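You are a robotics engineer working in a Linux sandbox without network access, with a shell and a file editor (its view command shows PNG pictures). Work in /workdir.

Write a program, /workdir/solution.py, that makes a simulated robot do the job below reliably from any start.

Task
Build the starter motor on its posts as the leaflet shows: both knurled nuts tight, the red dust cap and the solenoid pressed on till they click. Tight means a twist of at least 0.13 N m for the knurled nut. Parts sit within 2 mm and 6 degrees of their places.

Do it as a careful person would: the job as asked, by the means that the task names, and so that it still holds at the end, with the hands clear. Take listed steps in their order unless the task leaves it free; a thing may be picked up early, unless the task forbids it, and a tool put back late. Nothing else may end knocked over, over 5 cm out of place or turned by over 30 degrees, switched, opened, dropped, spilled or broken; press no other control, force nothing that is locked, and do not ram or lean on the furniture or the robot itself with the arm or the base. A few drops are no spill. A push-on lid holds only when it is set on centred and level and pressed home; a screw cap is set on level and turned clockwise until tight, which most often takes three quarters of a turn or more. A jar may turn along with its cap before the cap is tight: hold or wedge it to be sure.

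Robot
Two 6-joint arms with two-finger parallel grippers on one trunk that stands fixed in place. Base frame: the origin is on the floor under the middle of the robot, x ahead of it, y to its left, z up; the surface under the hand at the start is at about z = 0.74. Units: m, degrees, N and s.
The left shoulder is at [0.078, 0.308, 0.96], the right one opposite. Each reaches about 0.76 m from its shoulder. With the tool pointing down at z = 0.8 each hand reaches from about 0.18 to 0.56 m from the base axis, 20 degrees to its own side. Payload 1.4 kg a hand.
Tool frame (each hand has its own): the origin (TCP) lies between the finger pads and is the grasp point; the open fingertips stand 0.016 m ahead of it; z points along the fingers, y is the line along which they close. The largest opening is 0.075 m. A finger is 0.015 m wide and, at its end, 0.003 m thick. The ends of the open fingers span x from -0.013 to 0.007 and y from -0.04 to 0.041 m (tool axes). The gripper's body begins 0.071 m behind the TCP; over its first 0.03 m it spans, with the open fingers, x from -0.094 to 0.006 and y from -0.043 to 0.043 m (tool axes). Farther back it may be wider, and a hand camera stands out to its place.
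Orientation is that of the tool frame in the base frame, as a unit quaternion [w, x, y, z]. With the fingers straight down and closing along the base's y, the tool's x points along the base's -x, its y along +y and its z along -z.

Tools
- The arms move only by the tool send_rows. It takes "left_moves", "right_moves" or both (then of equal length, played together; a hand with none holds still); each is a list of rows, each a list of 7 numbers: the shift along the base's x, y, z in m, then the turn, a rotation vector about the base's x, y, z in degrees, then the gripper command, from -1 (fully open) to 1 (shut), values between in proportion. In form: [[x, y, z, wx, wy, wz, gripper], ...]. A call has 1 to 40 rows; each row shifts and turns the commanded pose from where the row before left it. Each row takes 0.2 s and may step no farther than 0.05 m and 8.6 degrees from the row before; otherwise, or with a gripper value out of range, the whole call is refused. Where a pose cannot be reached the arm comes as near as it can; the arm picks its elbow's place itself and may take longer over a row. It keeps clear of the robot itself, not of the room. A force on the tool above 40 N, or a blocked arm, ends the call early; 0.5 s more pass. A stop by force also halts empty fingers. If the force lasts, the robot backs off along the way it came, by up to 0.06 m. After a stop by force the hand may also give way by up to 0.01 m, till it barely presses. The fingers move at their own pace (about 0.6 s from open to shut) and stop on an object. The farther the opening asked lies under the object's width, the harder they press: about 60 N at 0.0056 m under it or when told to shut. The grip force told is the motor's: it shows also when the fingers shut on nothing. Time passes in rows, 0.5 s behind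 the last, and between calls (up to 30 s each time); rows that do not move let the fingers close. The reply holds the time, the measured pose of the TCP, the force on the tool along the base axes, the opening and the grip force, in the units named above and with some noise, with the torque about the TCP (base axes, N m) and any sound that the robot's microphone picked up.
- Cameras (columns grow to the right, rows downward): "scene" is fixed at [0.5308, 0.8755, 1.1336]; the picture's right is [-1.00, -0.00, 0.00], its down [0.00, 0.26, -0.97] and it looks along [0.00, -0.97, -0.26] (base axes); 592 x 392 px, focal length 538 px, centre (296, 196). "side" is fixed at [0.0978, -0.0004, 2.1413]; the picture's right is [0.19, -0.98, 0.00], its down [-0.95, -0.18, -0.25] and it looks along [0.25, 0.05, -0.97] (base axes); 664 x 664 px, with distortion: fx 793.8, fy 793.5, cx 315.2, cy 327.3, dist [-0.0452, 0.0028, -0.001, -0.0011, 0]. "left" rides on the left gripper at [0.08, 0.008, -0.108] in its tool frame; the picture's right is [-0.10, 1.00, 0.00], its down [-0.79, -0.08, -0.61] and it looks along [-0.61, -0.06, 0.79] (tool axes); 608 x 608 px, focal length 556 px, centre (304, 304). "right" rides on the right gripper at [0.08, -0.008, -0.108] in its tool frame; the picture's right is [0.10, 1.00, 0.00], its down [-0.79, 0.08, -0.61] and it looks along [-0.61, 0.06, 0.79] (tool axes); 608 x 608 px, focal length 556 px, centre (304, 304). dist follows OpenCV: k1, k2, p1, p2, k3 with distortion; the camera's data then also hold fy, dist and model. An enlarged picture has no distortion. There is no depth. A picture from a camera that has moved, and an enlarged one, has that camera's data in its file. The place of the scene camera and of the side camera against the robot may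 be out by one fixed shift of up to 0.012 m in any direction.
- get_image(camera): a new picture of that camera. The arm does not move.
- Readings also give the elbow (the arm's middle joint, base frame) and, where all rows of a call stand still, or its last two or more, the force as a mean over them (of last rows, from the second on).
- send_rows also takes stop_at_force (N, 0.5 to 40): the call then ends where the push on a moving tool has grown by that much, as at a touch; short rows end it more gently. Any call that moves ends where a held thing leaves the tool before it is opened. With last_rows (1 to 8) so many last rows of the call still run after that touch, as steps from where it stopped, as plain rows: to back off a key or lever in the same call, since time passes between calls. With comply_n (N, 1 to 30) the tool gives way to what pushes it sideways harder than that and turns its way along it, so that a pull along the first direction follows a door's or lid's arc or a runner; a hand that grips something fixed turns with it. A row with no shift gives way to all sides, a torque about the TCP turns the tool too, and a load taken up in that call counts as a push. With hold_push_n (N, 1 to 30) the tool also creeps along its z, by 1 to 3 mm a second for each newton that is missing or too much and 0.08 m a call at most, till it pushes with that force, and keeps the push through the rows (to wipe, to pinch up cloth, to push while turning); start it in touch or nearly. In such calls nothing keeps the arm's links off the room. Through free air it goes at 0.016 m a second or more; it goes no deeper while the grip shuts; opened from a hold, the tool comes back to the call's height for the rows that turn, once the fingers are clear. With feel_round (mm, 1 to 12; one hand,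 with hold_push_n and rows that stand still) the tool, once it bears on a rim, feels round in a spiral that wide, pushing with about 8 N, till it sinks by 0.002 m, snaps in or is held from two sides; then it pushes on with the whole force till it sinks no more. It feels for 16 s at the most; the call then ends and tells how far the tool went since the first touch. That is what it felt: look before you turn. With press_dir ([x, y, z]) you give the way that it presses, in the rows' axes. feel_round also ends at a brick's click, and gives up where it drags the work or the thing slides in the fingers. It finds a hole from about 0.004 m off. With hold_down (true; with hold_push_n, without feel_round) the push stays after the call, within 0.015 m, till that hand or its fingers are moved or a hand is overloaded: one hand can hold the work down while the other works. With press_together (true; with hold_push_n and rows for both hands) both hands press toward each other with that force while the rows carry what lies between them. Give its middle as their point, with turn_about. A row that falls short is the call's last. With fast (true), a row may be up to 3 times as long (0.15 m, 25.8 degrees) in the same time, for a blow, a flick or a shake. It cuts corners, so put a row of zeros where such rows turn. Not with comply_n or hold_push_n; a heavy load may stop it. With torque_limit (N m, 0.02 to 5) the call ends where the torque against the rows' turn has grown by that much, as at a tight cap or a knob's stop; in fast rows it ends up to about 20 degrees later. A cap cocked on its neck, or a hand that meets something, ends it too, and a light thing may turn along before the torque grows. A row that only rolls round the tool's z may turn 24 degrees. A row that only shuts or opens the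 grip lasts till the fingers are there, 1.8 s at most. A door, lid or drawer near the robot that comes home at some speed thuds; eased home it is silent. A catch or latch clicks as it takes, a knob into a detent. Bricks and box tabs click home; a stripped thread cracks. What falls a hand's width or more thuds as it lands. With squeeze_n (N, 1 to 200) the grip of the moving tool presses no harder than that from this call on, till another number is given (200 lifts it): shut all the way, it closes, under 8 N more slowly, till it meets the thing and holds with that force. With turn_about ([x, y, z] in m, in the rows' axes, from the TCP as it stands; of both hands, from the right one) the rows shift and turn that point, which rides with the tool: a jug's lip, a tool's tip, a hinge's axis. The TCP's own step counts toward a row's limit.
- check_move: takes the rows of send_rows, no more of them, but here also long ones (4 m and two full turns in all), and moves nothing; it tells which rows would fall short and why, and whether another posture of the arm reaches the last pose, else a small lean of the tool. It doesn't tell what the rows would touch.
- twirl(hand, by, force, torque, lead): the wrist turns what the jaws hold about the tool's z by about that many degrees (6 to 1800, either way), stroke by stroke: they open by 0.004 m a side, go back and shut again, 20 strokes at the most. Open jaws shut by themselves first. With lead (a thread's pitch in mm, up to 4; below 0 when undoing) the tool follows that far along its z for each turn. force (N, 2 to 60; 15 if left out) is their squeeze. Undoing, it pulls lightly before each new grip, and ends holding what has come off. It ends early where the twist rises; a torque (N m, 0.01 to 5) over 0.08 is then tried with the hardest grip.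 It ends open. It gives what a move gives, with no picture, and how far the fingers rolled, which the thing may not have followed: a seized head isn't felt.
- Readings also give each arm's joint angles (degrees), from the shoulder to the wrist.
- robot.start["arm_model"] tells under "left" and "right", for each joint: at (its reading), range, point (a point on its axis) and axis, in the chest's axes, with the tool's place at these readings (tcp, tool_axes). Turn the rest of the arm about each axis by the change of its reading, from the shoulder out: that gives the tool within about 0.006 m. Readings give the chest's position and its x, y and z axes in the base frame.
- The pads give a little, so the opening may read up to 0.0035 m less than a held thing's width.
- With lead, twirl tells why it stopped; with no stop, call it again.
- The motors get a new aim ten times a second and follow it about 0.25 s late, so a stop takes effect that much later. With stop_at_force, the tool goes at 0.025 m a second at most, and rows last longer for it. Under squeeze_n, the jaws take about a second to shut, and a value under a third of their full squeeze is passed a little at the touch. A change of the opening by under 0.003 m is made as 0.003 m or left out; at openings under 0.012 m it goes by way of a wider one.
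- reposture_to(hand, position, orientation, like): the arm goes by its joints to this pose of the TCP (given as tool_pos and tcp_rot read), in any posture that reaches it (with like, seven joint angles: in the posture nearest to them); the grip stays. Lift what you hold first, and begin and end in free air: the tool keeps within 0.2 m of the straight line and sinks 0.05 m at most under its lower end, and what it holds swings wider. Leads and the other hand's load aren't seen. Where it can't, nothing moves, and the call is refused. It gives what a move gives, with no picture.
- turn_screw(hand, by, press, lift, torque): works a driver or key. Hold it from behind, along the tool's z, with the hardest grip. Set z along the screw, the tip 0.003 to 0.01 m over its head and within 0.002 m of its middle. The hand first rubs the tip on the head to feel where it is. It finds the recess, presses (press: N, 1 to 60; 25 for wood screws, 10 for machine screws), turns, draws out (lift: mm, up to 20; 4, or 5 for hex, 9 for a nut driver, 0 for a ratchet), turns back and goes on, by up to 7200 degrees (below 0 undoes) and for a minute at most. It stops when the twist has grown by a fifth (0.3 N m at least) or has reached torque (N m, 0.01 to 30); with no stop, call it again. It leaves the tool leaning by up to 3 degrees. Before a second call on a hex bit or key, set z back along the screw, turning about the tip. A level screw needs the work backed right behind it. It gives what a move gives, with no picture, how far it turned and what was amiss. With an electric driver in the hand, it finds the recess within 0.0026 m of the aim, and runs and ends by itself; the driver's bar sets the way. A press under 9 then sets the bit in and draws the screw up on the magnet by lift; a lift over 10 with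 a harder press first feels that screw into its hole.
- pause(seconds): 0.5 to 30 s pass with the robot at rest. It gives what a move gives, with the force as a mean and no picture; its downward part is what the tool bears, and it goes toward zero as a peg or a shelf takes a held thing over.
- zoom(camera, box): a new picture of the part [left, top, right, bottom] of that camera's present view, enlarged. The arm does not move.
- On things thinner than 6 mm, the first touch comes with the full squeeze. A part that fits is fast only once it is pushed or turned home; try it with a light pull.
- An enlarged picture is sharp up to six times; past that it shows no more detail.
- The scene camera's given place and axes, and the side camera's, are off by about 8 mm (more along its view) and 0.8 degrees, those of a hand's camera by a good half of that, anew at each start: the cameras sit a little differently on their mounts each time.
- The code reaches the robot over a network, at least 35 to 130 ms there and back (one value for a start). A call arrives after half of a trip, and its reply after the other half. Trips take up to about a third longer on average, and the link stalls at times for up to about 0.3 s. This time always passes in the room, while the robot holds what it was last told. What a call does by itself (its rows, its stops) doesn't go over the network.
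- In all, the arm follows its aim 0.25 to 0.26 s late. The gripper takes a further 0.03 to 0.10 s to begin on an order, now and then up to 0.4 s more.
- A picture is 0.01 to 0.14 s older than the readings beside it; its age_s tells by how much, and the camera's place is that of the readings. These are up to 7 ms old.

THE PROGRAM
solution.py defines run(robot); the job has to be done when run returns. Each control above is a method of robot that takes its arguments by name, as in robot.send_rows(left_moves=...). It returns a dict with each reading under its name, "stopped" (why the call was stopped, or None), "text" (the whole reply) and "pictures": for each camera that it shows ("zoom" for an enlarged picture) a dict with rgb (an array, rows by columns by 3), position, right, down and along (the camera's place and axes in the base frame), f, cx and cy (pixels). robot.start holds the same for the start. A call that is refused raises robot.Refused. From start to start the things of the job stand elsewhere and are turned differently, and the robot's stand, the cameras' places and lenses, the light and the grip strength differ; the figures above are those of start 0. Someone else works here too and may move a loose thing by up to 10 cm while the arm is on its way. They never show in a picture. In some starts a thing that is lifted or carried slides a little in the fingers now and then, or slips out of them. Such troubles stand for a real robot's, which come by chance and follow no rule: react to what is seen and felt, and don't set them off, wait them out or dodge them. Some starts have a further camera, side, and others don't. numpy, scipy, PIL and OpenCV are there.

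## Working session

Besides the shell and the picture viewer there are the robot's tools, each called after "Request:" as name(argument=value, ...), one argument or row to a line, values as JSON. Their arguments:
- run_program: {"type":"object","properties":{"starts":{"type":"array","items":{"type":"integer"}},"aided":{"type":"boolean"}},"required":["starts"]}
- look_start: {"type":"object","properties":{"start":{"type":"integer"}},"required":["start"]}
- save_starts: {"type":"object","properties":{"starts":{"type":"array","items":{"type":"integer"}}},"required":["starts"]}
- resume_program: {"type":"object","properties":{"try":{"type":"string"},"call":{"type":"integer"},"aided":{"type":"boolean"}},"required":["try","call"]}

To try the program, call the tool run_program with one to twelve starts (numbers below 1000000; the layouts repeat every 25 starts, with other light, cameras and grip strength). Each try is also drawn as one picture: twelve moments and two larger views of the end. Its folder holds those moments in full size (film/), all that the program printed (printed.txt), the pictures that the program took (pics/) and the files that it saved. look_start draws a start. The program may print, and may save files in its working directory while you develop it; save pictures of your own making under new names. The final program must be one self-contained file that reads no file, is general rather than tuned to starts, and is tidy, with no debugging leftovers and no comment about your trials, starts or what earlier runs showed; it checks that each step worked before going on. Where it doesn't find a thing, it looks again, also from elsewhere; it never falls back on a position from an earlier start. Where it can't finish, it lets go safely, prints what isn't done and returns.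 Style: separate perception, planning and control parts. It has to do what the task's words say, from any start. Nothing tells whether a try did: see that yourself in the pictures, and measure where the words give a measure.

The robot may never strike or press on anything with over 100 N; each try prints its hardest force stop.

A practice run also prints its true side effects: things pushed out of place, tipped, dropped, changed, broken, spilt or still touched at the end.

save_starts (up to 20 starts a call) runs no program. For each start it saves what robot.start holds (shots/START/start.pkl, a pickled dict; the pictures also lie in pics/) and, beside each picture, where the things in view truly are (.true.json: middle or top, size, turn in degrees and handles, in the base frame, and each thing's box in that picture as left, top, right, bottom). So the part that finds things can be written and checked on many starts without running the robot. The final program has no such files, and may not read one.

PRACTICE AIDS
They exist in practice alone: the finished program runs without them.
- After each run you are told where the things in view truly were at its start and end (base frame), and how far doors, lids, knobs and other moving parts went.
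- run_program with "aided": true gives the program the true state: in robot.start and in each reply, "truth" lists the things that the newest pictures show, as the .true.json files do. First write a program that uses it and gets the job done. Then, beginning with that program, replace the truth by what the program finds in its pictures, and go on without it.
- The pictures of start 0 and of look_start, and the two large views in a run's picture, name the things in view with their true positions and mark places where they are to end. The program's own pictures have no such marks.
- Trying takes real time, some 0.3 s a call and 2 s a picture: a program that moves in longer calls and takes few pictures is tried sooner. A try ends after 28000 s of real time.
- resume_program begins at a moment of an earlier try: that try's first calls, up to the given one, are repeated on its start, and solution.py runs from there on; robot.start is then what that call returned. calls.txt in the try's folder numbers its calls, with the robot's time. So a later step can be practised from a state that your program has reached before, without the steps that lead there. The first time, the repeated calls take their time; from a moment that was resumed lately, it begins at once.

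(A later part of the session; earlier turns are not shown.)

```bash
cd /workdir && sed -n 120,214p runs/054_start6/notes.txt | cut -c1-240; ls runs/054_start6/n | sed -n 1,200p | tr '\n' ' '
```

```text
116 300.5 swing foot [-0.97 -0.03 61.21] strain [-0.03  0.38 -0.25  0.24  0.09 -0.04]
117 301.5 swing foot [-0.77 -0.14 61.13] strain [-0.05  0.54 -0.28  0.35  0.07 -0.1 ]
118 302.5 swing foot [-0.51 -0.26 60.89] strain [-0.05  0.64 -0.28  0.45  0.1  -0.1 ]
119 303.5 swing foot [-0.4  -0.   60.63] strain [-0.01  0.51  0.15 -0.05  0.06  0.27]
120 304.5 swing foot [-0.37 -0.21 60.52] strain [-0.04  0.84  0.12  0.03  0.06  0.19]
121 309.3 wiggle foot [-0.3   1.03 56.92] strain [-0.21 -0.36 -0.07  0.31 -0.4  -0.15]
122 311.6 after score [0.9  0.82] n [304 239] moved [-0.19  0.29 -0.2  -0.21 -0.07 -0.15] anchors [0.82 0.8 ] paint 0.69
STEP s3 call 172 t 312 real 493 in calls 347 cpu 70 MB 344
123 311.6 == kind planet carrier hand right cost 4.3 tilt 70.0 lift 0.021 direct True
124 319.9 locate score [0.74] n [314] moved [ 0.38 -0.79  0.28 -0.13  0.09  0.21] paint 0.89
125 323.7 at grip miss [-0.51  0.01 -0.62 -0.18  0.26  0.28]
126 325.5 shut width 0.0363 miss [-0.91  0.27 -0.51 -0.17  0.35  0.3 ]
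127 326.5 lifted lag 4.1017783376961 strain [ 0.05 -0.54  0.3  -0.77  0.16 -0.05]
128 327.7 lifted lag 4.407825261525882 strain [ 0.23 -0.68  0.23 -0.34  0.07  0.13]
129 346.5 load score [0.8  0.83] n [286 247] anchors [0.73 0.76] moved [ 1.33  2.44 -0.33  2.39 -1.05 -0.5 ]
130 346.5 miss miss [-0.03 -0.03 -6.57 -1.79  0.72  0.5 ] foot [ 0.67  0.59 67.57]
131 352.3 load score [0.79 0.77] n [274 300] anchors [0.81 0.75] moved [ 0.08 -0.19  0.14 -0.27  0.03 -0.23]
132 352.3 miss miss [-0.07 -0.24  0.27 -1.97  0.76  0.71] foot [ 0.71  0.79 60.73]
133 353.7 swing foot [-0.55 -0.75 54.73] strain [ 0.01  0.06 -0.22  0.02 -0.12  0.16]
134 355.9 down foot [-0.21 -0.15 24.69] strain [-0.01  0.12 -0.08 -0.04  0.21  0.25]
135 359.3 after score [0.   0.76] n [  0 253] moved [-0.3   0.08 -0.01  0.37  0.27 -0.01] anchors [0.85 0.78] paint 0.92
STEP s4 call 203 t 359 real 555 in calls 405 cpu 74 MB 344
136 359.3 == kind planet gear hand left cost 4.1 tilt -20.0 lift 0.01 direct True
137 370.8 locate score [0.87] n [222] moved [-0.86  0.87  0.29  0.53 -0.16  4.62] paint 0.72
138 374.6 touch before -0.7171783185522251 error -0.699749220958279 strain [-0.35  0.56 -0.11 -0.63 -0.59  0.08]
139 379.8 at grip miss [-0.62  0.4  -0.24  0.58 -0.36 -1.02]
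140 381.8 shut width 0.0149 miss [ 0.29 -0.6  -0.04  0.38 -0.55 -1.05]
141 382.8 lifted lag 1.9631212130274893 strain [-0.16  0.16 -0.04  0.33 -0.16  0.02]
142 383.8 lifted lag 1.2245471765740037 strain [ 0.02  0.04  0.03  0.19 -0.15  0.02]
143 399.8 load score [0.74 0.79] n [178 185] anchors [0.83 0.74] moved [ 0.11 -0.02 -0.93 -0.29  0.26  4.59]
144 399.8 miss miss [-0.5  -0.12 -7.84 -0.09 -0.2  -0.86] foot [ 1.15 -0.44 84.34]
145 402.0 load score [0.72 0.76] n [180 180] anchors [0.81 0.74] moved [-0.02  0.02 -0.    0.07 -0.03 -0.58]
146 402.0 miss miss [-0.01  0.01  0.89 -0.4  -0.46 -0.95] foot [ 0.66 -0.57 75.61]
147 403.5 swing foot [ 0.57 -0.58 73.8 ] strain [-0.    0.26  0.16  0.01 -0.17 -0.08]
148 404.5 swing foot [ 0.84 -0.62 73.3 ] strain [ 0.    0.42  0.05  0.2  -0.21 -0.08]
149 405.5 swing foot [ 0.38  0.3  72.24] strain [ 0.06  0.49 -0.15  0.27 -0.19  0.  ]
150 405.5 load score [0.71 0.74] n [180 177] anchors [0.8  0.74] moved [ 0.02 -0.02 -0.01 -0.11 -0.11 -0.14]
151 405.5 miss miss [ 0.07 -0.86  0.22 -0.44 -0.52 -0.8 ] foot [ 0.6   0.29 72.28]
152 409.2 load score [0.67 0.71] n [184 189] anchors [0.82 0.73] moved [ 0.03 -0.11 -0.02 -0.94 -0.22  0.11]
153 409.2 miss miss [ 0.41 -0.29  2.01  0.77  0.26 -2.15] foot [ 0.26 -0.29 70.49]
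154 410.7 swing foot [-0.54  0.14 68.19] strain [ 0.07  0.35 -0.05  0.12 -0.2  -0.14]
155 411.7 swing foot [-0.46  0.14 68.11] strain [ 0.07  0.48 -0.05  0.13 -0.2  -0.14]
156 411.7 load score [0.67 0.71] n [184 172] anchors [0.81 0.73] moved [-0.02 -0.02 -0.2   0.09  0.11 -0.12]
157 411.7 caught? foot [-0.25  0.09 69.08] tilt 0.27060765794248215 last 67.5
158 415.2 after score [0.8  0.81] n [210 119] moved [-0.2   0.18  0.14  0.54 -0.   -4.79] anchors [0.78 0.76] paint 0.74
STEP s5 call 245 t 415 real 654 in calls 495 cpu 82 MB 344
159 415.2 == kind planet gear hand left cost 4.9 tilt -15.0 lift 0.01 direct True
160 425.5 locate score [0.89] n [216] moved [-0.56  0.5   0.19 -0.31  0.32  3.65] paint 0.79
161 429.7 touch before -1.0847012710188952 error -1.7211799828350527 strain [ 0.21  0.27  0.09 -0.35  0.5   0.44]
162 438.5 at grip miss [ 1.67 -0.39  1.2  -0.1  -0.61  0.67]
163 440.2 shut width 0.0149 miss [ 2.22 -0.84  1.94 -0.23 -0.69  0.63]
164 441.3 lifted lag 3.6358259668257675 strain [ 0.19 -0.26 -0.18  0.12  0.04  0.18]
165 442.5 lifted lag 3.8566311566206344 strain [ 0.17 -0.05 -0.65  0.49  0.    0.19]
166 451.6 load score [0.78 0.81] n [177 147] anchors [0.83 0.77] moved [ 0.06 -0.28  0.   -0.13 -0.08  3.89]
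167 451.6 TROUBLE trouble the planet gear lies too deep in the hand
168 455.1 == kind planet gear hand left cost 1.1 tilt -15.0 lift 0.0 direct False
169 468.9 set over -0.21564198570878101 strain [ 0.08  0.65  0.25 -0.63 -0.08  0.23]
170 471.1 == kind planet gear hand left cost 5.2 tilt -15.0 lift 0.01 direct True
171 474.1 locate score [0.91] n [215] moved [-2.28 -0.13  0.3   0.47  0.64 25.35] paint 0.77
172 478.0 touch before -0.9715720700225194 error -1.0732545484549716 strain [-0.02  0.59  0.32 -0.51  0.    0.16]
173 486.5 at grip miss [-0.13  0.27  0.34 -0.03 -1.08  0.93]
174 488.5 shut width 0.0138 miss [-0.16  0.05  0.18 -0.06 -1.07  1.03]
175 489.5 lifted lag 0.773237178570246 strain [ 0.08 -0.09 -0.01 -0.01 -0.03 -0.  ]
176 490.5 lifted lag 0.9963840582601967 strain [ 0.07  0.16 -0.24  0.05 -0.04  0.03]
177 500.3 load score [0.81 0.83] n [154 160] anchors [0.83 0.77] moved [-0.16  0.61 -1.71 -1.42 -0.84  8.43]
178 500.3 miss miss [-1.32 -1.26 -7.01  1.75  0.65 -0.6 ] foot [ 2.18  0.97 83.51]
179 502.6 load score [0.8  0.75] n [154 160] anchors [0.8  0.76] moved [ 0.01 -0.05 -0.02 -0.59  0.01 -0.05]
180 502.6 miss miss [ 0.74 -0.15  0.83  1.84 -0.12 -0.23] foot [ 0.11 -0.13 75.67]
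181 504.1 TROUBLE trouble the planet gear has left the hand
182 524.7 after score [0.82 0.78] n [133 202] moved [-0.25  0.15  0.22  0.83 -0.05 -0.27] anchors [0.79 0.74] paint 0.76
STEP s6 call 313 t 525 real 816 in calls 642 cpu 93 MB 344
183 524.7 == kind planet gear hand left cost 6.2 tilt -25.0 lift 0.01 direct True
184 539.2 locate score [0.81] n [223] moved [ 1.12  1.86  0.22  0.12 -0.18  1.37] paint 0.42
185 543.2 touch before -0.5751661431870891 error -0.6849589497299746 strain [-0.14  0.32  0.31 -0.17 -0.46  0.  ]
186 546.6 at grip miss [ 0.72 -0.26 -0.33 -0.   -0.3  -0.16]
187 548.6 shut width 0.0149 miss [ 0.68 -0.78  1.33 -0.09 -0.32  0.  ]
188 549.6 lifted lag 5.149859602853365 strain [-0.1  -0.49 -0.1   0.08  0.01  0.15]
189 550.8 lifted lag 4.040748747153172 strain [ 0.11 -0.75  0.69 -0.55  0.01  0.06]
190 560.3 load score [0.8  0.69] n [181 182] anchors [0.83 0.75] moved [-0.47 -1.84  0.1   0.29  0.09  1.65]
191 560.3 TROUBLE trouble the planet gear lies too deep in the hand
192 563.9 == kind planet gear hand left cost 0.9 tilt -25.0 lift 0.0 direct False
193 577.5 set over 0.5101466626999951 strain [-0.17  0.71  0.27 -0.72 -0.05  0.03]
194 579.7 == kind planet gear hand left cost 4.5 tilt -20.0 lift 0.01 direct True
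195 581.9 locate score [0.88] n [223] moved [-0.66 -0.27  0.33  0.32  0.58  5.36] paint 0.58
196 585.9 touch before -0.7933753469131499 error -1.0452450714307782 strain [ 0.11  0.56  0.49 -0.6   0.04  0.08]
197 593.0 at grip miss [ 0.19 -0.19  0.17  0.15  0.38  0.21]
198 595.0 shut width 0.0139 miss [0.06 0.08 0.16 0.2  0.42 0.14]
199 596.0 lifted lag 2.3913296641529804 strain [0.05 0.02 0.13 0.38 0.02 0.35]
200 597.0 lifted lag 1.1620631917633562 strain [ 0.08  0.25 -0.27  0.51  0.02  0.33]
201 603.5 TROUBLE trouble the planet gear has left the hand
202 623.7 after score [0.37 0.25] n [155 122] moved [ 0.13 -0.05 -0.24  0.04 -0.65  1.83] anchors [0.76 0.8 ] paint 0.71
203 648.5 after score [0.29 0.23] n [169 120] moved [-0.01  0.03 -0.39  0.14  0.   -0.93] anchors [0.8 0.8] paint 0.72
204 664.2 still there? kind armature credit 0.82 score [0.86 0.79 0.82] n [244 261 224]
205 664.2 still there? kind brush plate credit 0.85 score [0.85] n [298]
206 664.2 still there? kind return spring credit 0.79 score [0.85 0.65 0.86] n [121 118 111]
058.pkl 058_locate.jpg 063.pkl 063_load.jpg 065.pkl 065_load.jpg 070.pkl 070_after.jpg 071.pkl 071_locate.jpg 077.pkl 077_locate.jpg 088.pkl 088_locate.jpg 093.pkl 093_load.jpg 095.pkl 095_load.jpg 097.pkl 097_load.jpg 102.pkl 102_load.jpg 104.pkl 104_after.jpg 106.pkl 106_locate.jpg 111.pkl 111_load.jpg 113.pkl 113_load.jpg 122.pkl 122_after.jpg 124.pkl 124_locate.jpg 129.pkl 129_load.jpg 131.pkl 131_load.jpg 135.pkl 135_after.jpg 137.pkl 137_locate.jpg 143.pkl 143_load.jpg 145.pkl 145_load.jpg 150.pkl 150_load.jpg 152.pkl 152_load.jpg 156.pkl 156_load.jpg 158.pkl 158_after.jpg 160.pkl 160_locate.jpg 166.pkl 166_load.jpg 171.pkl 171_locate.jpg 177.pkl 177_load.jpg 179.pkl 179_load.jpg 182.pkl 182_after.jpg 184.pkl 184_locate.jpg 190.pkl 190_load.jpg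 195.pkl 195_locate.jpg 202.pkl 202_after.jpg 203.pkl 203_after.jpg 252.pkl 252_after.jpg 253.pkl 253_after.jpg 
```

```bash
cd /workdir && cat src/o_insertion.py
```

```text
from n_handling import *


class Insertion(Placing):
    """Takes a held part down onto its seat, watched by both hands' cameras.

    Heights are those of the part's foot, in mm above the board. It is let go at last, which may be raised up to highest."""

    def __init__(self, job, transfer):
        super().__init__(job, transfer)
        self.step = self.site.step
        self.gate = self.step.gates[0]
        self.last, self.highest = self.step.seat[2] + self.give.lift / MM, self.step.seat[2] + self.step.slide
        self.watchers, self.steady, self.base_turns = [self.hand], False, [0]
        self.least_opening = self.give.opening

    @property
    def seat(self):
        """The seat, right under the middle of the tight spot that is next."""
        drift = self.world.drift(self.step, self.gate.height + self.gate.lead)
        return shifted(self.world.bench @ seat_pose(self.step), drift * self.gate.on_base)

    def tool_at(self, height):
        return raised(self.tool_for(self.world.leaning(self.step, self.seat)), EZ * (height - self.step.seat[2]) * MM)

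    def offset(self, lead=0):
        """Where a point on the part's axis is: its miss across, and the height of the foot."""
        point = apply(inv(self.seat) @ self.tool @ self.load.T, EZ * lead * MM) / MM
        return point + EZ * (self.step.seat[2] - lead)

    @property
    def height(self):
        return self.offset()[2]

    def point(self, height):
        return self.seat[:3, 3] + EZ * (height - self.step.seat[2]) * MM

    def look(self, height):
        """Measures the part against the motor."""
        views, load = self.sight.motor_views(self.watchers, self.point(height)), self.load
        fit = self.sight.measure_load(self.hand, views, self.steady)
        if self.step.base:
            self.sight.measure_built(self.world.built_part(self.step.base), views, self.base_turns)
        note("load", views, [(load.kind.shape, fit.seen_at), (self.world.motor_shape(), [self.world.bench] * 2)], fit=fit,
             anchors=np.array([v.anchor_score for v in views]), moved=motion_between(self.tool @ load.T, fit.T, fit.T[:3, 3]))
        if not any(view.anchored for view in views):
            raise Stuck("the motor can't be made out")
        if fit.score > 0.4:
            load.T, load.score, self.steady = inv(self.tool) @ fit.T, fit.score, True
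        elif fit.count > 20:
            raise Stuck(f"the {load.kind.name} can't be made out in the hand")

    def has_room(self):
        """Whether the hand has room on the way down, with the part lying in it as it does."""
        tools = np.array([self.tool_at(height) for height in np.linspace(self.gate.height + 3, self.last, 5)])
        width = self.load.width
        room = self.site.others.clearance(tools, width, np.r_[[width] * 4, self.least_opening], enough=MM)
        return room.min() > -1.2 * MM and solve_joints(self.hand, tools)[1].min() > 1.5

    def check_way(self):
        """Makes sure that the hand has room, by letting the part go sooner if need be."""
        while not self.has_room():
            if self.last >= self.highest:
                raise BadGrip(f"the {self.load.kind.name} has shifted in the hand")
            self.last = min(self.last + 3, self.highest)

    def align(self, above, aside):
        """Brings the part to a height over the next tight spot, so placed that the shoulder alone will swing it in."""
        height, lead, play, _ = self.gate
        rig, hand, dropped = self.rig, self.hand, self.last > height + 1
        if self.height > above + 10:
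            rig.go_straight(hand, self.tool_at(above + 5), 0.008, rest=2, free=True)
        across = max((0.45 if dropped else 0.55) * play, 0.35)
        tolerances = across, across, min(above - height - 1, 1.6), 2.0, 2.0, 1.5 if self.step.kind.period else 10
        for attempt in range(4 if dropped else 3):
            self.look(height + lead)
            self.check_way()
            sink = jacobian(hand, rig.joints(hand), self.point(height + lead))[:3, 1]
            goal = raised(self.tool_at(above), (sink / sink[2] * [1, 1, 0] * (above - height) * (not dropped) + aside) * MM)
            point = apply(self.load.T, EZ * lead * MM)
            note("miss", miss=rig.miss(hand, goal, point, tolerances) * in_metres(tolerances), foot=self.offset(lead))
            if rig.is_within(hand, goal, point, np.multiply(tolerances, 1.25 + 0.15 * attempt)):
                break
            rig.settle(hand, goal, point, tolerances, 7 if dropped else 5)

    def swing_down(self, depth, strain=0.7):
        """Lowers the part with the shoulder alone, until it is at a depth or bears on something."""
        rig, arm = self.rig, self.arm
        for _ in range(5):
            sink = jacobian(self.hand, rig.joints(self.hand), self.point(self.height))[2, 1]
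            if self.height < depth + 1 or (arm.way[1] > 0 and arm.strain[1] > strain):
                break
            rig.step_joints(self.hand, SHOULDER_JOINT * min(self.height - depth, 6) * MM / -sink, rest=1)
            note("swing", foot=self.offset(), strain=arm.strain)
        return self.height < depth + 1.4

    def wiggle(self, push, radius):
        """Bears down lightly and circles about the seat's axis."""
        self.arm.push, centre = push, self.tool_at(self.height)
        circle = [raised(centre, heading(a) * radius * MM * min(a / 270, 1, (900 - a) / 180)) for a in range(45, 901, 45)]
        self.rig.follow(self.hand, circle, rest=1)
        self.arm.push = 0.0
        note("wiggle", foot=self.offset(), strain=self.arm.strain)

    def enter(self, gate, depth):
        """Takes the part through a tight spot, feeling round for it where it does not go in at once."""
        self.gate = gate
        above = max(np.clip(self.height, gate.height + 2, gate.height + 3), self.last)
        for attempt, aside in enumerate((0 * EX, 0 * EX, EY, -EY, -EX, EX)):
            self.align(above, aside * gate.play)
            if self.last > gate.height + 1 or self.goes_in(depth, attempt):
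                return
            self.rig.go_straight(self.hand, self.tool_at(above + 1), 0.004, rest=1)
            self.steady = False
        raise Stuck(f"the {self.load.kind.name} does not go in")

    def goes_in(self, depth, attempt):
        if not self.swing_down(depth):
            self.wiggle(min(1.5 + attempt, 4), min(2 + 0.7 * attempt, 4))
        return self.height < depth + 1.4

    def lower(self):
        """Lets the part down where it is guided."""
        if self.last >= self.step.gates[-1].height - 2.5:
            return
        enough = self.last + (2.5 if self.last > self.step.seat[2] else 1.0)
        if self.height > enough + 3:
            self.rig.go_straight(self.hand, self.tool_at(self.last), 0.005, rest=1)
            note("down", foot=self.offset(), strain=self.arm.strain)
        for push in (1.5, 3):
            if self.height > enough and not self.swing_down(enough - 1.5):
                self.wiggle(push, 1.5)
        if self.height > self.highest + 3.5:
            raise Stuck(f"the {self.load.kind.name} does not go down")

    def approach(self):
        hand, kind, first = self.hand, self.step.kind, self.gate.height
        hover, lowest = self.tool_at(first + 12), self.tool_at(self.last)
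        sweep = np.array([raised(hover, self.give.carry), hover, lowest, raised(lowest, self.give.way)])
        self.mover.go_to(hand, sweep[0])
        self.mover.make_room(hand, sweep[:2])
        if np.linalg.norm(self.give.carry) > 0.03:
            self.sight.anchor(self.sight.picture(hand, self.point(first + 30), 0.12))
            self.rig.settle(hand, sweep[0], EZ * 12 * MM, (1.5, 1.5, 4, 1.2, 1.2, 2.5), 3)
        self.arm.exit = [tool[:3, 3] for tool in sweep[1::-1]]
        self.rig.go_straight(hand, hover, 0.012, rest=2, free=True)
        points = [heading(a) * kind.shape.girth + EZ * z for a in range(0, 360, 45) for z in (0.003, kind.height / 2)]
        self.watchers = self.mover.watch(hand, self.point(first + 3) + np.array(points), self.tool_at(first + 3), sweep)

    def descend(self):
        gates = self.step.gates
        for gate, floor in zip(gates, [gate.height + 2 for gate in gates[1:]] + [self.last]):
            if self.height > gate.height - 1 and self.last < gate.height + 4:
                self.enter(gate, max(gate.height - 3.5, floor, self.last))
        self.lower()

    def run(self):
        """Returns views of the seat after the hand has left it."""
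        self.approach()
        self.descend()
        self.let_go(self.give.opening)
        self.withdraw(self.give.way)
        return self.sight.seat_views(self.watchers, self.step)


class PlanetInsertion(Insertion):
    """A planet is let go once it is seen to have caught its pin, since the ring's rim stops the fingers there."""

    def __init__(self, job, transfer):
        super().__init__(job, transfer)
        self.rim, self.pin = self.step.gates
        self.last, self.highest = self.pin.height - 2, 0
        self.least_opening, self.stalls = self.load.width, 0

    def look(self, height):
        super().look(height)
        fingertips = apply(inv(self.load.T), gripper_points(np.array([self.arm.width]))[0])[:, 2].min() / MM
        self.last = max(self.rim.height - fingertips, self.pin.height - 2.5)

    def check_way(self):
        if self.last > self.pin.height - 0.7 or self.stalls > 3:
            raise BadGrip("the planet gear lies too deep in the hand")
        super().check_way()

    def has_caught(self):
        self.steady = False
        self.look(self.pin.height)
        x, y, height = self.offset()
        tilt = angle_between((self.tool @ self.load.T)[:3, 2], self.world.leaning(self.step, self.seat)[:3, 2])
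        note("caught?", foot=self.offset(), tilt=tilt, last=self.last)
        centred = self.steady and self.load.score > 0.5 and math.hypot(x, y) < 1.0
        caught = centred and height < self.pin.height - 0.7 and tilt < 7
        self.stalls += centred and not caught
        return caught

    def turn_carrier(self):
        """Cranks the carrier round to its place by the pin that the planet has caught. Tells whether it still has it."""
        for _ in range(5 * (self.world.count_built(PLANET) < 2)):
            error = self.world.carrier_turn
            if abs(error) < 3:
                break
            by = np.clip(-error, -15, 15)
            arm = self.seat[:3, 3] - self.world.bench[:3, 3]
            goal = raised(self.tool_at(self.last + 0.3), turn(EZ, by + 1.5 * np.sign(by)) @ arm - arm)
            self.rig.settle(self.hand, goal, self.load.T[:3, 3], (0.5, 0.5, 0.7, 3, 3, 10))
            self.base_turns = np.linspace(0, 1.2 * by, 5)
            caught, self.base_turns = self.has_caught(), [0]
            note("crank", before=error, after=self.world.carrier_turn)
            if not caught:
                return False
        return True

    def descend(self):
        for attempt in range(16):
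            self.gate = self.rim if self.height > self.rim.height - 0.5 else self.pin
            above = self.gate.height + 2.5
            if self.height < above - 1.3:
                self.rig.go_straight(self.hand, raised(self.tool, EZ * (above - self.height) * MM), 0.004, rest=1)
            self.align(above, heading(137 * attempt) * 0.35 * (attempt > 3))
            self.swing_down(self.pin.height + 2 if self.gate is self.rim else self.last - 1, strain=0.45)
            if self.height < self.pin.height + 0.2 and self.has_caught() and self.turn_carrier():
                return
        raise Stuck("the planet gear does not catch its pin")


class PressFit(Insertion):
    """A part that is pressed on till it clicks."""

    def goes_in(self, depth, attempt):
        if not self.swing_down(depth - 2.5):
            self.wiggle(2 + attempt / 2, 2)
        return self.height < depth - 1

    def slide_down(self):
        """Lets the part down until only its catch holds it up."""
        seat = self.step.seat[2]
        for _ in range(4):
            if self.height > seat + 4:
                self.rig.go_straight(self.hand, self.tool_at(max(min(self.height, seat + 6), self.height - 12)), 0.005, rest=1)
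                note("down", foot=self.offset(), strain=self.arm.strain)
            self.swing_down(seat)
            if self.height < seat + 4:
                return
            self.wiggle(3, 1.5)

    def lower(self):
        rig, hand, arm, seat = self.rig, self.hand, self.arm, self.step.seat[2]
        rig.heard = ""
        self.slide_down()
        for push in range(3, 37, 3):
            before = self.offset()
            if "snap" in rig.heard:
                break
            if push == 9:
                rig.play({hand: [arm.aim]}, squeeze_n=max(self.load.kind.squeeze, 40))
            arm.push = push
            rig.play({hand: [arm.aim]}, pace=0.2, rest=1)
            note("press", push=push, foot=self.offset(), strain=arm.strain, F=rig.reply[hand + "_wrist_force"], heard=rig.heard)
            if np.linalg.norm(self.offset() - before) > 9 or math.hypot(*self.offset()[:2]) > 4 + 0.2 * push:
                break
        arm.push = 0.0
        rig.play({hand: [arm.aim]}, pace=0.3, rest=1)
        if "snap" not in rig.heard:
            self.look(seat + 5)
            if self.height > seat + 0.7:
                raise Stuck(f"the {self.load.kind.name} has not clicked")


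class NutInsertion(Insertion):
    """A nut is set on the end of its stud, where the thread begins."""

    THREAD = 164.5

    def goes_in(self, depth, attempt):
        if not self.swing_down(self.THREAD):
            self.wiggle(min(1.5 + attempt, 4), min(1.5 + 0.7 * attempt, 4))
        return self.height < self.THREAD + 2

    def lower(self):
        pass


INSERTIONS = {PLANET: PlanetInsertion, CAP: PressFit, SOLENOID: PressFit, NUT: NutInsertion}


class Nudging(Skill):
    """Turns the carrier toward its place, by pushing a planet round with one fingertip."""

    def __init__(self, job):
        self.sense = -np.sign(job.world.carrier_turn)
        self.nudge = best_nudge(job.world, self.sense)
        if self.nudge is None:
            raise Stuck("there is no way to turn the planet carrier")
        super().__init__(job, self.nudge.hand)
        self.planned, self.watchers = self.nudge.tool, [self.hand]
        self.centre = apply(self.world.bench, PLANET_SET.middle * EZ)
        self.point = apply(inv(self.planned), self.centre)

    def left_to_turn(self):
        self.sight.measure_planets(self.sight.motor_views(self.watchers, self.centre))
        return -self.sense * self.world.carrier_turn

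    def approach(self):
        rig, hand, way = self.rig, self.hand, self.nudge.way
        sweep = np.array([raised(self.planned, way), self.planned])
        self.mover.make_room(hand, sweep)
        self.mover.go_to(hand, sweep[0], self.nudge.opening)
        points = self.centre + np.array([heading(a) * 17 + EZ * 5 for a in range(0, 360, 45)]) * MM
        self.watchers = self.mover.watch(hand, points, self.planned, sweep)
        self.arm.exit = [sweep[0, :3, 3]]
        for goal in (raised(self.planned, unit(way) * 12 * MM), raised(self.planned, unit(way) * 6 * MM), self.planned):
            self.left_to_turn()
            rig.go_straight(hand, goal, 0.006, rest=2, free=True)
            rig.settle(hand, goal, self.point, (0.8, 0.8, 0.9, 2, 2, 1.5), 5)

    def run(self):
        rig, hand, ahead, way = self.rig, self.hand, self.nudge.ahead, self.nudge.way
        self.approach()
        for _ in range(10):
            left = self.left_to_turn()
            pushed = motion_between(self.planned, self.tool, self.centre)[:3] @ ahead
            note("nudge", left=left, pushed=pushed / MM)
            if left < 2 or pushed > NUDGE_SLACK + 5 * MM:
                break
            pushed += np.clip(0.6 * math.radians(left) * PIN_CIRCLE, 0.6, 1.2) * MM
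            rig.settle(hand, raised(self.planned, ahead * pushed), self.point, (0.45, 0.45, 0.9, 2, 2, 1.5), 3)
        rig.go_straight(hand, raised(self.tool, unit(way) * 3 * MM - ahead * 2 * MM), 0.004, rest=1)
        self.withdraw(way)


class Tightening(Skill):
    """Turns a nut down its stud, in strokes about the stud's axis. Heights are in mm above the nut's seat."""

    PITCH, CLEAR, TIGHT = 1.0, 0.15, 0.18

    def __init__(self, job, step, nut, tight):
        self.seat, self.nut, self.tight = job.world.seat(step), nut, tight
        self.axis = np.r_[self.seat[:2, 3], job.world.board_top]
        plan = best_stroke(job.world, self.axis, nut)
        if plan is None:
            raise Stuck("there is no way to turn the nut")
        hand, self.stroke, self.entry = plan
        super().__init__(job, hand)
        self.watchers, self.height, self.at, self.planned = [hand], 0.0, self.entry, self.stroke[len(self.stroke) // 2]

    def tools(self, rows, lift=0.0):
        return raised(self.stroke[rows], np.multiply.outer(self.height + lift, EZ * MM))

    def look(self):
        views = self.sight.motor_views(self.watchers, apply(self.world.bench, self.nut.middle), without=self.nut)
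        fit = self.sight.measure_nut(self.nut, views)
        note("nut", views, [(NUT.shape, fit.seen_at)], fit=fit, moved=motion_between(self.seat, fit.T, self.seat[:3, 3]), anchors=np.array([v.anchor_score for v in views]))
        if fit.score > 0.5 and any(view.anchored for view in views):
            self.height = (fit.T[2, 3] - self.seat[2, 3]) / MM
            self.nut.T = inv(self.world.bench) @ shifted(self.seat, EZ * self.height * MM)

    def swing(self, to, lift=0.0, **options):
        """Turns the hand to a pose of the stroke, rising on the way by lift."""
        if to != self.at:
            rows = [*range(self.at, to, 4 if to > self.at else -4)[1:], to]
            self.rig.follow(self.hand, self.tools(rows, lift * (np.array(rows) != to)), pace=3.0, fast=True, rest=1, **options)
            self.at = to

    def take_hold(self, squeeze):
        self.swing(0, lift=3, free=True)
        self.rig.settle(self.hand, self.tools(0), EZ * 12 * MM, (2.2, 2.2, 1.3, 3, 3, 5), 4)
        self.rig.shut(self.hand, squeeze)
        if abs(self.arm.width - 16.6 * MM) > 2 * MM:
            raise Stuck("the grip has missed the nut")

    def turn(self, rows):
        """Turns the nut on by some poses of the stroke. Tells the twist there, beyond that of a nut that runs free."""
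        to = min(self.at + rows, len(self.stroke) - 1)
        self.height -= (to - self.at) * STROKE_STEP / 360 * self.PITCH
        self.swing(to)
        twist = self.rig.reply[self.hand + "_torque"][2]
        note("turn", at=to, h=round(self.height, 2), w=self.arm.width, T=twist, s6=round(self.arm.strain[5], 2), heard=self.rig.heard)
        return twist - np.median(self.arm.free_twists or [0.04])

    def end_stroke(self, look):
        self.let_go(NUT_OPENING)
        if look:
            self.swing(0, lift=3, free=True)
            self.look()

    def approach(self):
        above = raised(self.stroke[self.entry], EZ * NUT_HEADROOM)
        sweep = np.r_[self.stroke[::6], self.stroke[-1:], above[None]]
        self.mover.make_room(self.hand, sweep)
        self.mover.go_to(self.hand, above, NUT_OPENING)
        points = self.seat[:3, 3] + np.array([heading(a) * 10 + EZ * z for a in range(0, 360, 45) for z in (2, 11)]) * MM
        self.watchers = self.mover.watch(self.hand, points, self.stroke[0], sweep)
        self.look()
        self.rig.settle(self.hand, above, EZ * 12 * MM, (2.5, 2.5, 5, 3, 3, 5), 3)
        self.arm.exit = [above[:3, 3]]
        self.rig.go_straight(self.hand, self.tools(self.entry), 0.012, rest=2, free=True)

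    def run_down(self):
        """Spins the nut in whole strokes with a light grip, until it is just clear of its seat."""
        seen = self.height
        for stroke in range(48):
            rows = int((self.height - self.CLEAR) / self.PITCH * 360 / STROKE_STEP)
            if rows < 12:
                return
            self.take_hold(10 + 5 * (stroke // 16))
            self.turn(rows)
            self.arm.free_twists.append(self.rig.reply[self.hand + "_torque"][2])
            look = stroke % 4 == 3 or rows <= self.at
            self.end_stroke(look)
            if stroke % 12 == 11:
                if self.height > seen - 0.5:
                    break
                seen = self.height
        raise Stuck("the nut does not run down its stud")

    def pull_tight(self):
        """Turns the nut in short steps until the twist has risen, and then on until the jaws have slipped round it."""
        for stroke in range(8):
            self.take_hold(32 + 7 * (stroke // 3))
            twists = []
            while self.at < len(self.stroke) - 1 and max(twists[:-3], default=0) < self.TIGHT:
                twists.append(self.turn(3))
            self.end_stroke(look=True)
            if max(twists[:-2], default=0) >= self.TIGHT and self.height < 0.8:
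                return
        raise Stuck("the nut does not get tight")

    def run(self):
        self.approach()
        self.run_down()
        if self.tight:
            self.pull_tight()
        self.swing(self.entry, lift=3, free=True)
        self.rig.go_straight(self.hand, raised(self.stroke[self.entry], EZ * NUT_HEADROOM), 0.012)
        self.arm.exit = []
```

```bash
cd /workdir && cat src/n_handling.py src/p_job.py
```

```text
from mm_scout import *


class Skill:
    """Something that one hand does in the course of a transfer."""

    def __init__(self, job, hand):
        self.rig, self.sight, self.mover, self.world = job.rig, job.sight, job.mover, job.world
        self.hand, self.arm = hand, job.rig.arms[hand]

    @property
    def tool(self):
        return self.rig.tool(self.hand)

    def let_go(self, opening):
        """Opens the fingers. Where something keeps them from it, they hold on to what they have."""
        load = self.arm.load
        self.rig.let_go(self.hand, opening)
        if load and self.arm.width < load.width + MM:
            self.rig.shut(self.hand, load.kind.squeeze)
            self.arm.hold(load)
            raise BadGrip(f"the fingers have no room to open from the {load.kind.name}")

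    def withdraw(self, way):
        self.arm.exit = [self.tool[:3, 3] + way]
        self.rig.go_straight(self.hand, raised(self.tool, way), 0.012)
        self.arm.exit = []


class Picking(Skill):
    """Takes up a loose part."""

    def __init__(self, job, transfer):
        super().__init__(job, transfer.hand)
        self.site, self.take, self.thing = transfer.source, transfer.take, transfer.source.thing
        self.grip, self.planned = self.site.grips.tools[self.take.index], self.site.tools(self.take.index)

    @property
    def goal(self):
        return self.thing.T @ self.grip

    def locate(self):
        """Measures the part from where the hand's camera is. Tells whether it was seen."""
        thing, kind = self.thing, self.thing.kind
        view = self.sight.picture(self.hand, thing.middle, kind.shape.radius + 15 * MM)
        occluders = self.world.bodies(without=thing)
        fit = self.sight.measure_thing(thing, view, 10)
        turned = refined(kind, fit.T, [view], occluders, stiffness((2, 2, 0.7), (2, 2, 10)))
        if gap(turned.T, fit.T)[1] > 10 and support(kind, turned, [view], occluders) > 1.08 * support(kind, fit, [view], occluders):
            fit = turned
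        note("locate", [view], [(kind.shape, fit.seen_at)], fit=fit, moved=motion_between(thing.T, fit.T, thing.middle), paint=round(painted(kind, fit, [view], occluders), 2))
        seen = fit.score > 0.62 or (fit.score > 0.35 and credit_for(kind, fit, [view], occluders) > 0.27)
        if seen:
            thing.T, self.arm.fix = spun_toward(kind, fit.T, thing.T), fit.T @ inv(fit.seen_at[0])
            if kind.stands and angle_between(thing.T[:3, 2], EZ) < 3 and not self.world.on_motor(thing.middle):
                thing.T = upright(thing.T, EZ * self.site.grips.contact[self.take.index])
        return seen

    def gone(self):
        self.world.doubt(self.thing)
        return Lost(self.thing.kind, self.thing.middle, "is not where it was")

    def inspect(self):
        thing, skin = self.thing, self.thing.kind.shape.skin

        def preference(lines):
            length = np.linalg.norm(lines, axis=1)
            return 4 * length + np.abs(lines[:, 2] / length + 0.75)

        if not self.mover.look_from(self.hand, apply(thing.T, skin[::len(skin) // 20 + 1]), (0.18, 0.23, 0.3), preference,
                                    self.world.bodies(without=thing)):
            raise Stuck(f"the {thing.kind.name} can't be seen")
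        if not self.locate():
            raise self.gone()

    def approach(self):
        """Brings the open hand to the start of its way in, measuring the part from as near as it can."""
        hand, take = self.hand, self.take
        nearer = [raised(self.goal, unit(take.way) * d) for d in np.arange(min(np.linalg.norm(take.way), 0.05), 0.012, -0.005)]
        shares = [self.sight.would_show(hand, tool, take.opening, self.thing) for tool in nearer]
        self.mover.make_room(hand, [self.goal, raised(self.goal, take.way)])
        doubted = self.world.is_doubted(self.thing)
        if max(shares) < 0.5 or doubted:
            self.inspect()
        self.mover.go_to(hand, raised(self.goal, take.way), take.opening)
        self.arm.exit = [self.tool[:3, 3]]
        if max(shares) >= 0.5:
            lookout = next(tool for tool, share in zip(nearer, shares) if share > max(shares) - 0.1)
            if gap(lookout, self.tool)[0] > 8 * MM:
                self.rig.go_straight(hand, lookout, 0.02, rest=1, free=True)
            if not self.locate() and not doubted:
                raise self.gone()
        distance, angle = gap(self.goal, self.planned)
        if distance > 9 * MM or angle > 12:
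            raise Stuck(f"the {self.thing.kind.name} lies otherwise than was planned for")

    def feel_ground(self):
        """Sets the open fingertips lightly on the ground round the part, to learn how high the hand truly is."""
        rig, hand, arm = self.rig, self.hand, self.arm
        spot = self.thing.middle - EZ * self.thing.kind.height / 2

        def over_ground(tool):
            return apply(tool, gripper_points(np.array([arm.width]))[0])[:, 2].min() - spot[2]

        sink = jacobian(hand, rig.joints(hand), spot)[2, 1]
        rig.go_straight(hand, raised(self.goal, -EZ * (over_ground(self.goal) + 3 * MM)), 0.006, rest=1)
        for _ in range(4):
            before = over_ground(self.tool)
            rig.step_joints(hand, SHOULDER_JOINT * 3 * MM / -sink, rest=1)
            error = over_ground(self.tool)
            note("touch", before=before / MM, error=error / MM, strain=arm.strain)
            if before - error < 0.7 * MM and arm.strain[1] > 0.25:
                break
        line = spot - apply(self.tool, self.rig.calibration.mount(hand)[:3, 3])
        arm.fix = shifted(arm.fix, line / -line[2] * np.clip(error + 0.2 * MM, -3.5 * MM, 3.5 * MM))
        rig.go_straight(hand, self.goal, 0.006, rest=2, free=True)

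    def lift(self):
        """Takes the gripped part into free air. If that takes more force than its weight, the hand leaves it."""
        rig, hand, arm, take, gripped = self.rig, self.hand, self.arm, self.take, self.tool
        lifted = raised(gripped, EZ * self.site.headroom)
        arm.exit = [lifted[:3, 3], lifted[:3, 3] + take.carry]
        for goal, stride in ((lifted, 0.008), (raised(lifted, take.carry), 0.015)):
            rig.go_straight(hand, goal, stride)
            note("lifted", lag=np.linalg.norm(jacobian(hand, arm.q, arm_chain(hand, arm.q)[0][:3, 3])[:3] @ arm.strain) / MM, strain=arm.strain)
            if arm.is_held_back(25 * MM):
                rig.go_straight(hand, gripped, 0.008, rest=1)
                self.let_go(take.opening)
                self.withdraw(take.way)
                raise Lost(self.thing.kind, self.thing.middle, "does not come free")
        arm.exit = []

    def run(self):
        rig, hand, arm, thing, take = self.rig, self.hand, self.arm, self.thing, self.take
        grip = self.site.grips.listed[self.site.grips.group[take.index]]
        self.approach()
        rig.go_straight(hand, raised(self.goal, unit(take.way) * 4 * MM), 0.015, rest=2, free=True)
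        if grip.shallow:
            self.feel_ground()
        tolerances = (1.0, 1.0, 0.4, 3, 3, 4) if grip.shallow else (1.3, 1.3, 1.0, 2, 2, 3)
        rig.settle(hand, self.goal, EZ * 13 * MM, tolerances, 7)
        note("at grip", miss=motion_between(self.tool, self.goal, self.goal[:3, 3]))
        rig.shut(hand, thing.kind.squeeze)
        note("shut", width=arm.width, miss=motion_between(self.tool, self.goal, self.goal[:3, 3]))
        width = np.clip(arm.width + 1.2 * MM, grip.width - grip.slack, grip.width)
        if abs(arm.width - width + 1.2 * MM) > 3.5 * MM or arm.width < 0.4 * width:
            self.let_go(take.opening)
            self.withdraw(take.way)
            raise Stuck(f"the grip has missed the {thing.kind.name}")
        held = inv(self.tool) @ thing.T
        arm.hold(Load(thing.kind, shifted(held, EY * (inv(self.grip) - held)[1, 3]), grip._replace(width=width, slack=0.0)))
        self.world.loose.remove(thing)
        self.lift()


class Placing(Skill):
    """Puts down what a hand holds."""

    def __init__(self, job, transfer):
        super().__init__(job, transfer.hand)
        self.site, self.give, self.load = transfer.target, transfer.give, self.arm.load
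        self.planned = self.site.tools(self.give.index)
        if self.load.kind.flips and (self.planned @ self.load.T)[:3, 2] @ self.site.T[:3, 2] < 0:
            self.load.T = self.load.T @ end_for_end(self.load.kind)

    def tool_for(self, T):
        """The tool pose that has the part at a pose, turned about its axis as near as it can be to the plan."""
        return spun_toward(self.load.kind, T, self.planned @ self.load.T) @ inv(self.load.T)


class SettingDown(Placing):
    """Sets a part down on the board, to be gripped anew."""

    def touch_down(self, goal):
        rig, hand = self.rig, self.hand
        rig.go_straight(hand, raised(goal, -EZ * 2 * MM), 0.004, rest=1)
        sink = jacobian(hand, rig.joints(hand), apply(goal, self.load.middle))[2, 1]
        for _ in range(5):
            before = self.tool[2, 3]
            rig.step_joints(hand, SHOULDER_JOINT * 3 * MM / -sink, rest=1)
            note("set", over=(self.tool[2, 3] - goal[2, 3]) / MM, strain=self.arm.strain)
            if before - self.tool[2, 3] < MM and self.arm.strain[1] > 0.25:
                break

    def run(self):
        rig, hand, give, kind = self.rig, self.hand, self.give, self.load.kind
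        goal = self.tool_for(self.site.T)
        above = raised(goal, EZ * self.site.headroom)
        self.mover.make_room(hand, [goal, raised(above, give.carry)])
        self.mover.go_to(hand, raised(above, give.carry))
        self.arm.exit = [above[:3, 3], self.tool[:3, 3]]
        rig.go_straight(hand, above, 0.012, rest=2, free=True)
        rig.settle(hand, above, self.load.middle, (4, 4, 3, 1.5, 1.5, 5), 2)
        if apply(self.site.T, kind.shape.skin)[:, 2].min() < self.world.board_top + 10 * MM:
            self.touch_down(goal)
        else:
            rig.go_straight(hand, goal, 0.004, rest=1)
        rest = come_to_rest(self.world, kind, self.tool @ self.load.T)
        self.let_go(give.opening)
        self.world.loose.append(Thing(kind, rest))
        self.withdraw(give.way)
from o_insertion import *

ATTEMPTS, SEARCHES = 20, 6
SEAT_SIGHTS = (0, 0.7), (50, 0.55), (-40, 0.85), (-50, 0.5), (30, 0.8)


class Job:
    """Builds the motor step by step, and tries again where something goes wrong."""

    def __init__(self, robot):
        self.robot = robot
        self.calibration = Calibration(robot.start)
        self.world = World(self.calibration.bench())
        self.rig = Rig(robot, self.calibration)
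        self.sight = Sight(robot, self.rig, self.calibration, self.world)
        self.mover = Mover(self.rig, self.calibration, self.world)
        self.scout = Scout(self)
        self.last_seen, self.nuts_tight = {}, False
        self.seat_sights = itertools.cycle(SEAT_SIGHTS)

    def holder(self):
        return next((hand for hand in HANDS if self.rig.arms[hand].load), None)

    def way_to_fetch(self, step):
        """The first move for the handiest loose part of a step's kind, or else for another that is in its way."""
        world = self.world
        things = [thing for thing in world.loose if thing.kind is step.kind]
        things = [thing for thing in things if world.on_motor(thing.middle)] or things
        plans = [next_transfer(Site(Setting(world, thing), thing.T), step) for thing in things]
        transfer = min(plans, key=lambda plan: plan[1])[0]
        for thing in things:
            if transfer is None and not world.on_motor(thing.middle) and thing.score > CLEAR_CREDIT:
                transfer = awkward_move(world, thing, step)
        if transfer is None:
            world.doubt(things[0])
            raise Lost(step.kind, things[0].middle, "can't be gripped where it seems to lie")
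        return transfer

    def plan(self, step, direct):
        """The next move toward doing a step. Unless it may be direct, a held part is set down first."""
        if hand := self.holder():
            here = InHand(self.world, hand, self.rig.arms[hand].load)
            transfer = (here.setting.thing.kind is step.kind and next_transfer(here, step, direct)[0]) or way_down(here)
            if transfer is None:
                raise Stuck(f"there is no way to set the {here.setting.thing.kind.name} down")
        else:
            transfer = self.way_to_fetch(step)
        note("==", kind=transfer.target.thing.kind.name, hand=transfer.hand, cost=round(transfer.cost, 1), tilt=transfer.target.grips.tilt[transfer.give.index], lift=transfer.give.lift, direct=bool(transfer.target.step))
        return transfer

    def perform(self, skill):
        """Runs a skill. The pose of the hand at which one has failed is shunned from then on."""
        try:
            return skill.run()
        except Stuck:
            self.world.failed_tools.append((skill.hand, skill.planned))
            raise

    def look_at_seat(self, step):
        """Views of a step's seat from both hands, each time from other places."""
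        kind, views, (aside, steepness) = step.kind, [], next(self.seat_sights)
        points = apply(self.world.seat(step), np.array([heading(a) * kind.shape.girth * 0.8 + EZ * kind.height for a in range(0, 360, 45)]))
        for hand in HANDS:
            def preference(lines):
                length = np.linalg.norm(lines, axis=1)
                return 4 * length + np.abs(lines[:, 2] / length + steepness) + lines @ heading(SIDE[hand] * (90 + aside)) / length

            self.mover.park(other(hand))
            if self.mover.look_from(hand, points, (0.2, 0.25, 0.31), preference, self.world.motor()):
                views += self.sight.seat_views([hand], step)
        return views

    def check_seat(self, step, views):
        """Books a part as built if the views show it on its seat, and as loose if they show it near there."""
        world, kind, seat = self.world, step.kind, self.world.seat(step)
        if kind is NUT:
            seat = shifted(seat, EZ * (NutInsertion.THREAD - step.seat[2]) * MM)
        self.last_seen[kind] = seat[:3, 3]
        for again in (False, True):
            views = self.look_at_seat(step) if again or not views else views
            fit = self.sight.measure_seated(kind, seat, views)
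            seen = any(view.anchored for view in views) and fit.score > 0.45 + 0.1 * (kind is PLANET) and credit_for(kind, fit, views, world.motor()) > 0.25
            note("after", views, [(kind.shape, fit.seen_at), (world.motor_shape(), [world.bench] * 2)], fit=fit, moved=motion_between(seat, fit.T, seat[:3, 3]), anchors=np.array([v.anchor_score for v in views]), paint=round(painted(kind, fit, views, world.motor()), 2))
            if seen and is_seated(kind, fit.T, seat):
                world.built.append(Thing(kind, inv(world.bench) @ (fit.T if kind in LOOSELY_SEATED else seat)))
                if kind is PLANET:
                    world.turn_carrier(wrap(yaw_of(world.built[-1].middle), CARRIER.period))
                return True
        if seen:
            world.loose.append(Thing(kind, fit.T))
        return False

    def recover(self, trouble):
        """Takes both hands back into free air after a trouble."""
        note("TROUBLE", trouble=trouble)
        print(f"Trying again, since {trouble}.")
        if isinstance(trouble, Lost):
            self.last_seen[trouble.kind] = trouble.where
        try:
            for hand, arm in self.rig.arms.items():
                if arm.grip > 0.99 and not arm.load:
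                    self.rig.let_go(hand, arm.width + 10 * MM)
                self.mover.back_out(hand)
            if isinstance(trouble, NoWay):
                with contextlib.suppress(NoWay):
                    self.mover.park_both()
        except Stuck as further:
            self.recover(further)

    def is_missing(self, kind):
        known = self.world.built + self.world.loose + [arm.load for arm in self.rig.arms.values() if arm.load]
        return sum(thing.kind is kind for thing in known) < sum(step.kind is kind for step in STEPS)

    def find_again(self, step):
        """Looks for a lost part. Tells whether it has turned up on its seat."""
        where = self.last_seen.get(step.kind)
        if where is not None and np.linalg.norm((where - self.world.seat(step)[:3, 3])[:2]) < 0.03 and self.check_seat(step, []):
            return True
        if self.is_missing(step.kind):
            self.scout.search(step.kind, where)
        return False

    def build(self, step):
        """Puts a part on its seat, by way of the board where it has to be gripped anew."""
        kind, world, failures, searches = step.kind, self.world, 0, 0
        world.failed_tools = []
        for _ in range(ATTEMPTS):
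            searches += self.is_missing(kind)
            if searches > SEARCHES:
                break
            try:
                for lost in [lost for lost in self.last_seen if lost is not kind and self.is_missing(lost)]:
                    self.scout.search(lost, self.last_seen.pop(lost))
                if self.is_missing(kind) and self.find_again(step):
                    return
                transfer = self.plan(step, direct=failures < 2)
                if not self.holder():
                    failures = 0
                    self.perform(Picking(self, transfer))
                if transfer.target.step is None:
                    self.perform(SettingDown(self, transfer))
                elif self.check_seat(step, self.perform(INSERTIONS.get(kind, Insertion)(self, transfer))):
                    return
            except Stuck as trouble:
                failures += 1 + isinstance(trouble, BadGrip)
                self.recover(trouble)
        raise Stuck(f"the {kind.name} could not be put in its place")

    def set_carrier(self):
        """Turns the carrier back to its place, where putting on the planets has moved it."""
        for attempt in range(7):
            try:
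                self.sight.measure_planets(self.look_at_seat(*steps_of(CARRIER)))
                if abs(self.world.carrier_turn) < 3.5 + 0.3 * attempt:
                    return
                self.perform(Nudging(self))
            except Stuck as trouble:
                self.recover(trouble)
        if abs(self.world.carrier_turn) > 6:
            raise Stuck("the planet carrier could not be turned to its place")

    def tighten(self):
        """Runs both nuts down before either is pulled tight, so that the bracket stays level."""
        far, near = zip(steps_of(NUT), [thing for thing in self.world.built if thing.kind is NUT])
        for (step, nut), tight in ((far, False), (near, True), (far, True)):
            self.world.failed_tools = []
            for _ in range(8):
                try:
                    self.perform(Tightening(self, step, nut, tight))
                    break
                except Stuck as trouble:
                    self.recover(trouble)
            else:
                raise Stuck("a nut could not be tightened")
        self.nuts_tight = True

    def prepare(self):
        self.scout.calibrate(view_of(self.robot.start["pictures"]["scene"]))
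        self.scout.survey([step.kind for step in STEPS])

    def assemble(self):
        for step in STEPS[len(self.world.built):]:
            self.build(step)
            if step is steps_of(PLANET)[-1]:
                self.set_carrier()
            if step is steps_of(NUT)[-1]:
                self.tighten()

    def stand_clear(self):
        """Sets down whatever is still held, and parks both hands."""
        for _ in range(4):
            try:
                if hand := self.holder():
                    transfer = way_down(InHand(self.world, hand, self.rig.arms[hand].load))
                    if transfer:
                        self.perform(SettingDown(self, transfer))
                self.mover.park_both()
                return
            except Stuck as trouble:
                self.recover(trouble)

    def left_to_do(self):
        return [f"fit the {step.kind.name}" for step in STEPS[len(self.world.built):]] + ["tighten the nuts"] * (not self.nuts_tight)


def run(robot):
    job = Job(robot)
    try:
        job.prepare()
        job.assemble()
    except Stuck as trouble:
        print(f"Stopped, since {trouble}. Not done: {', '.join(job.left_to_do())}.")
    else:
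        print("The starter motor is built.")
    job.stand_clear()
```

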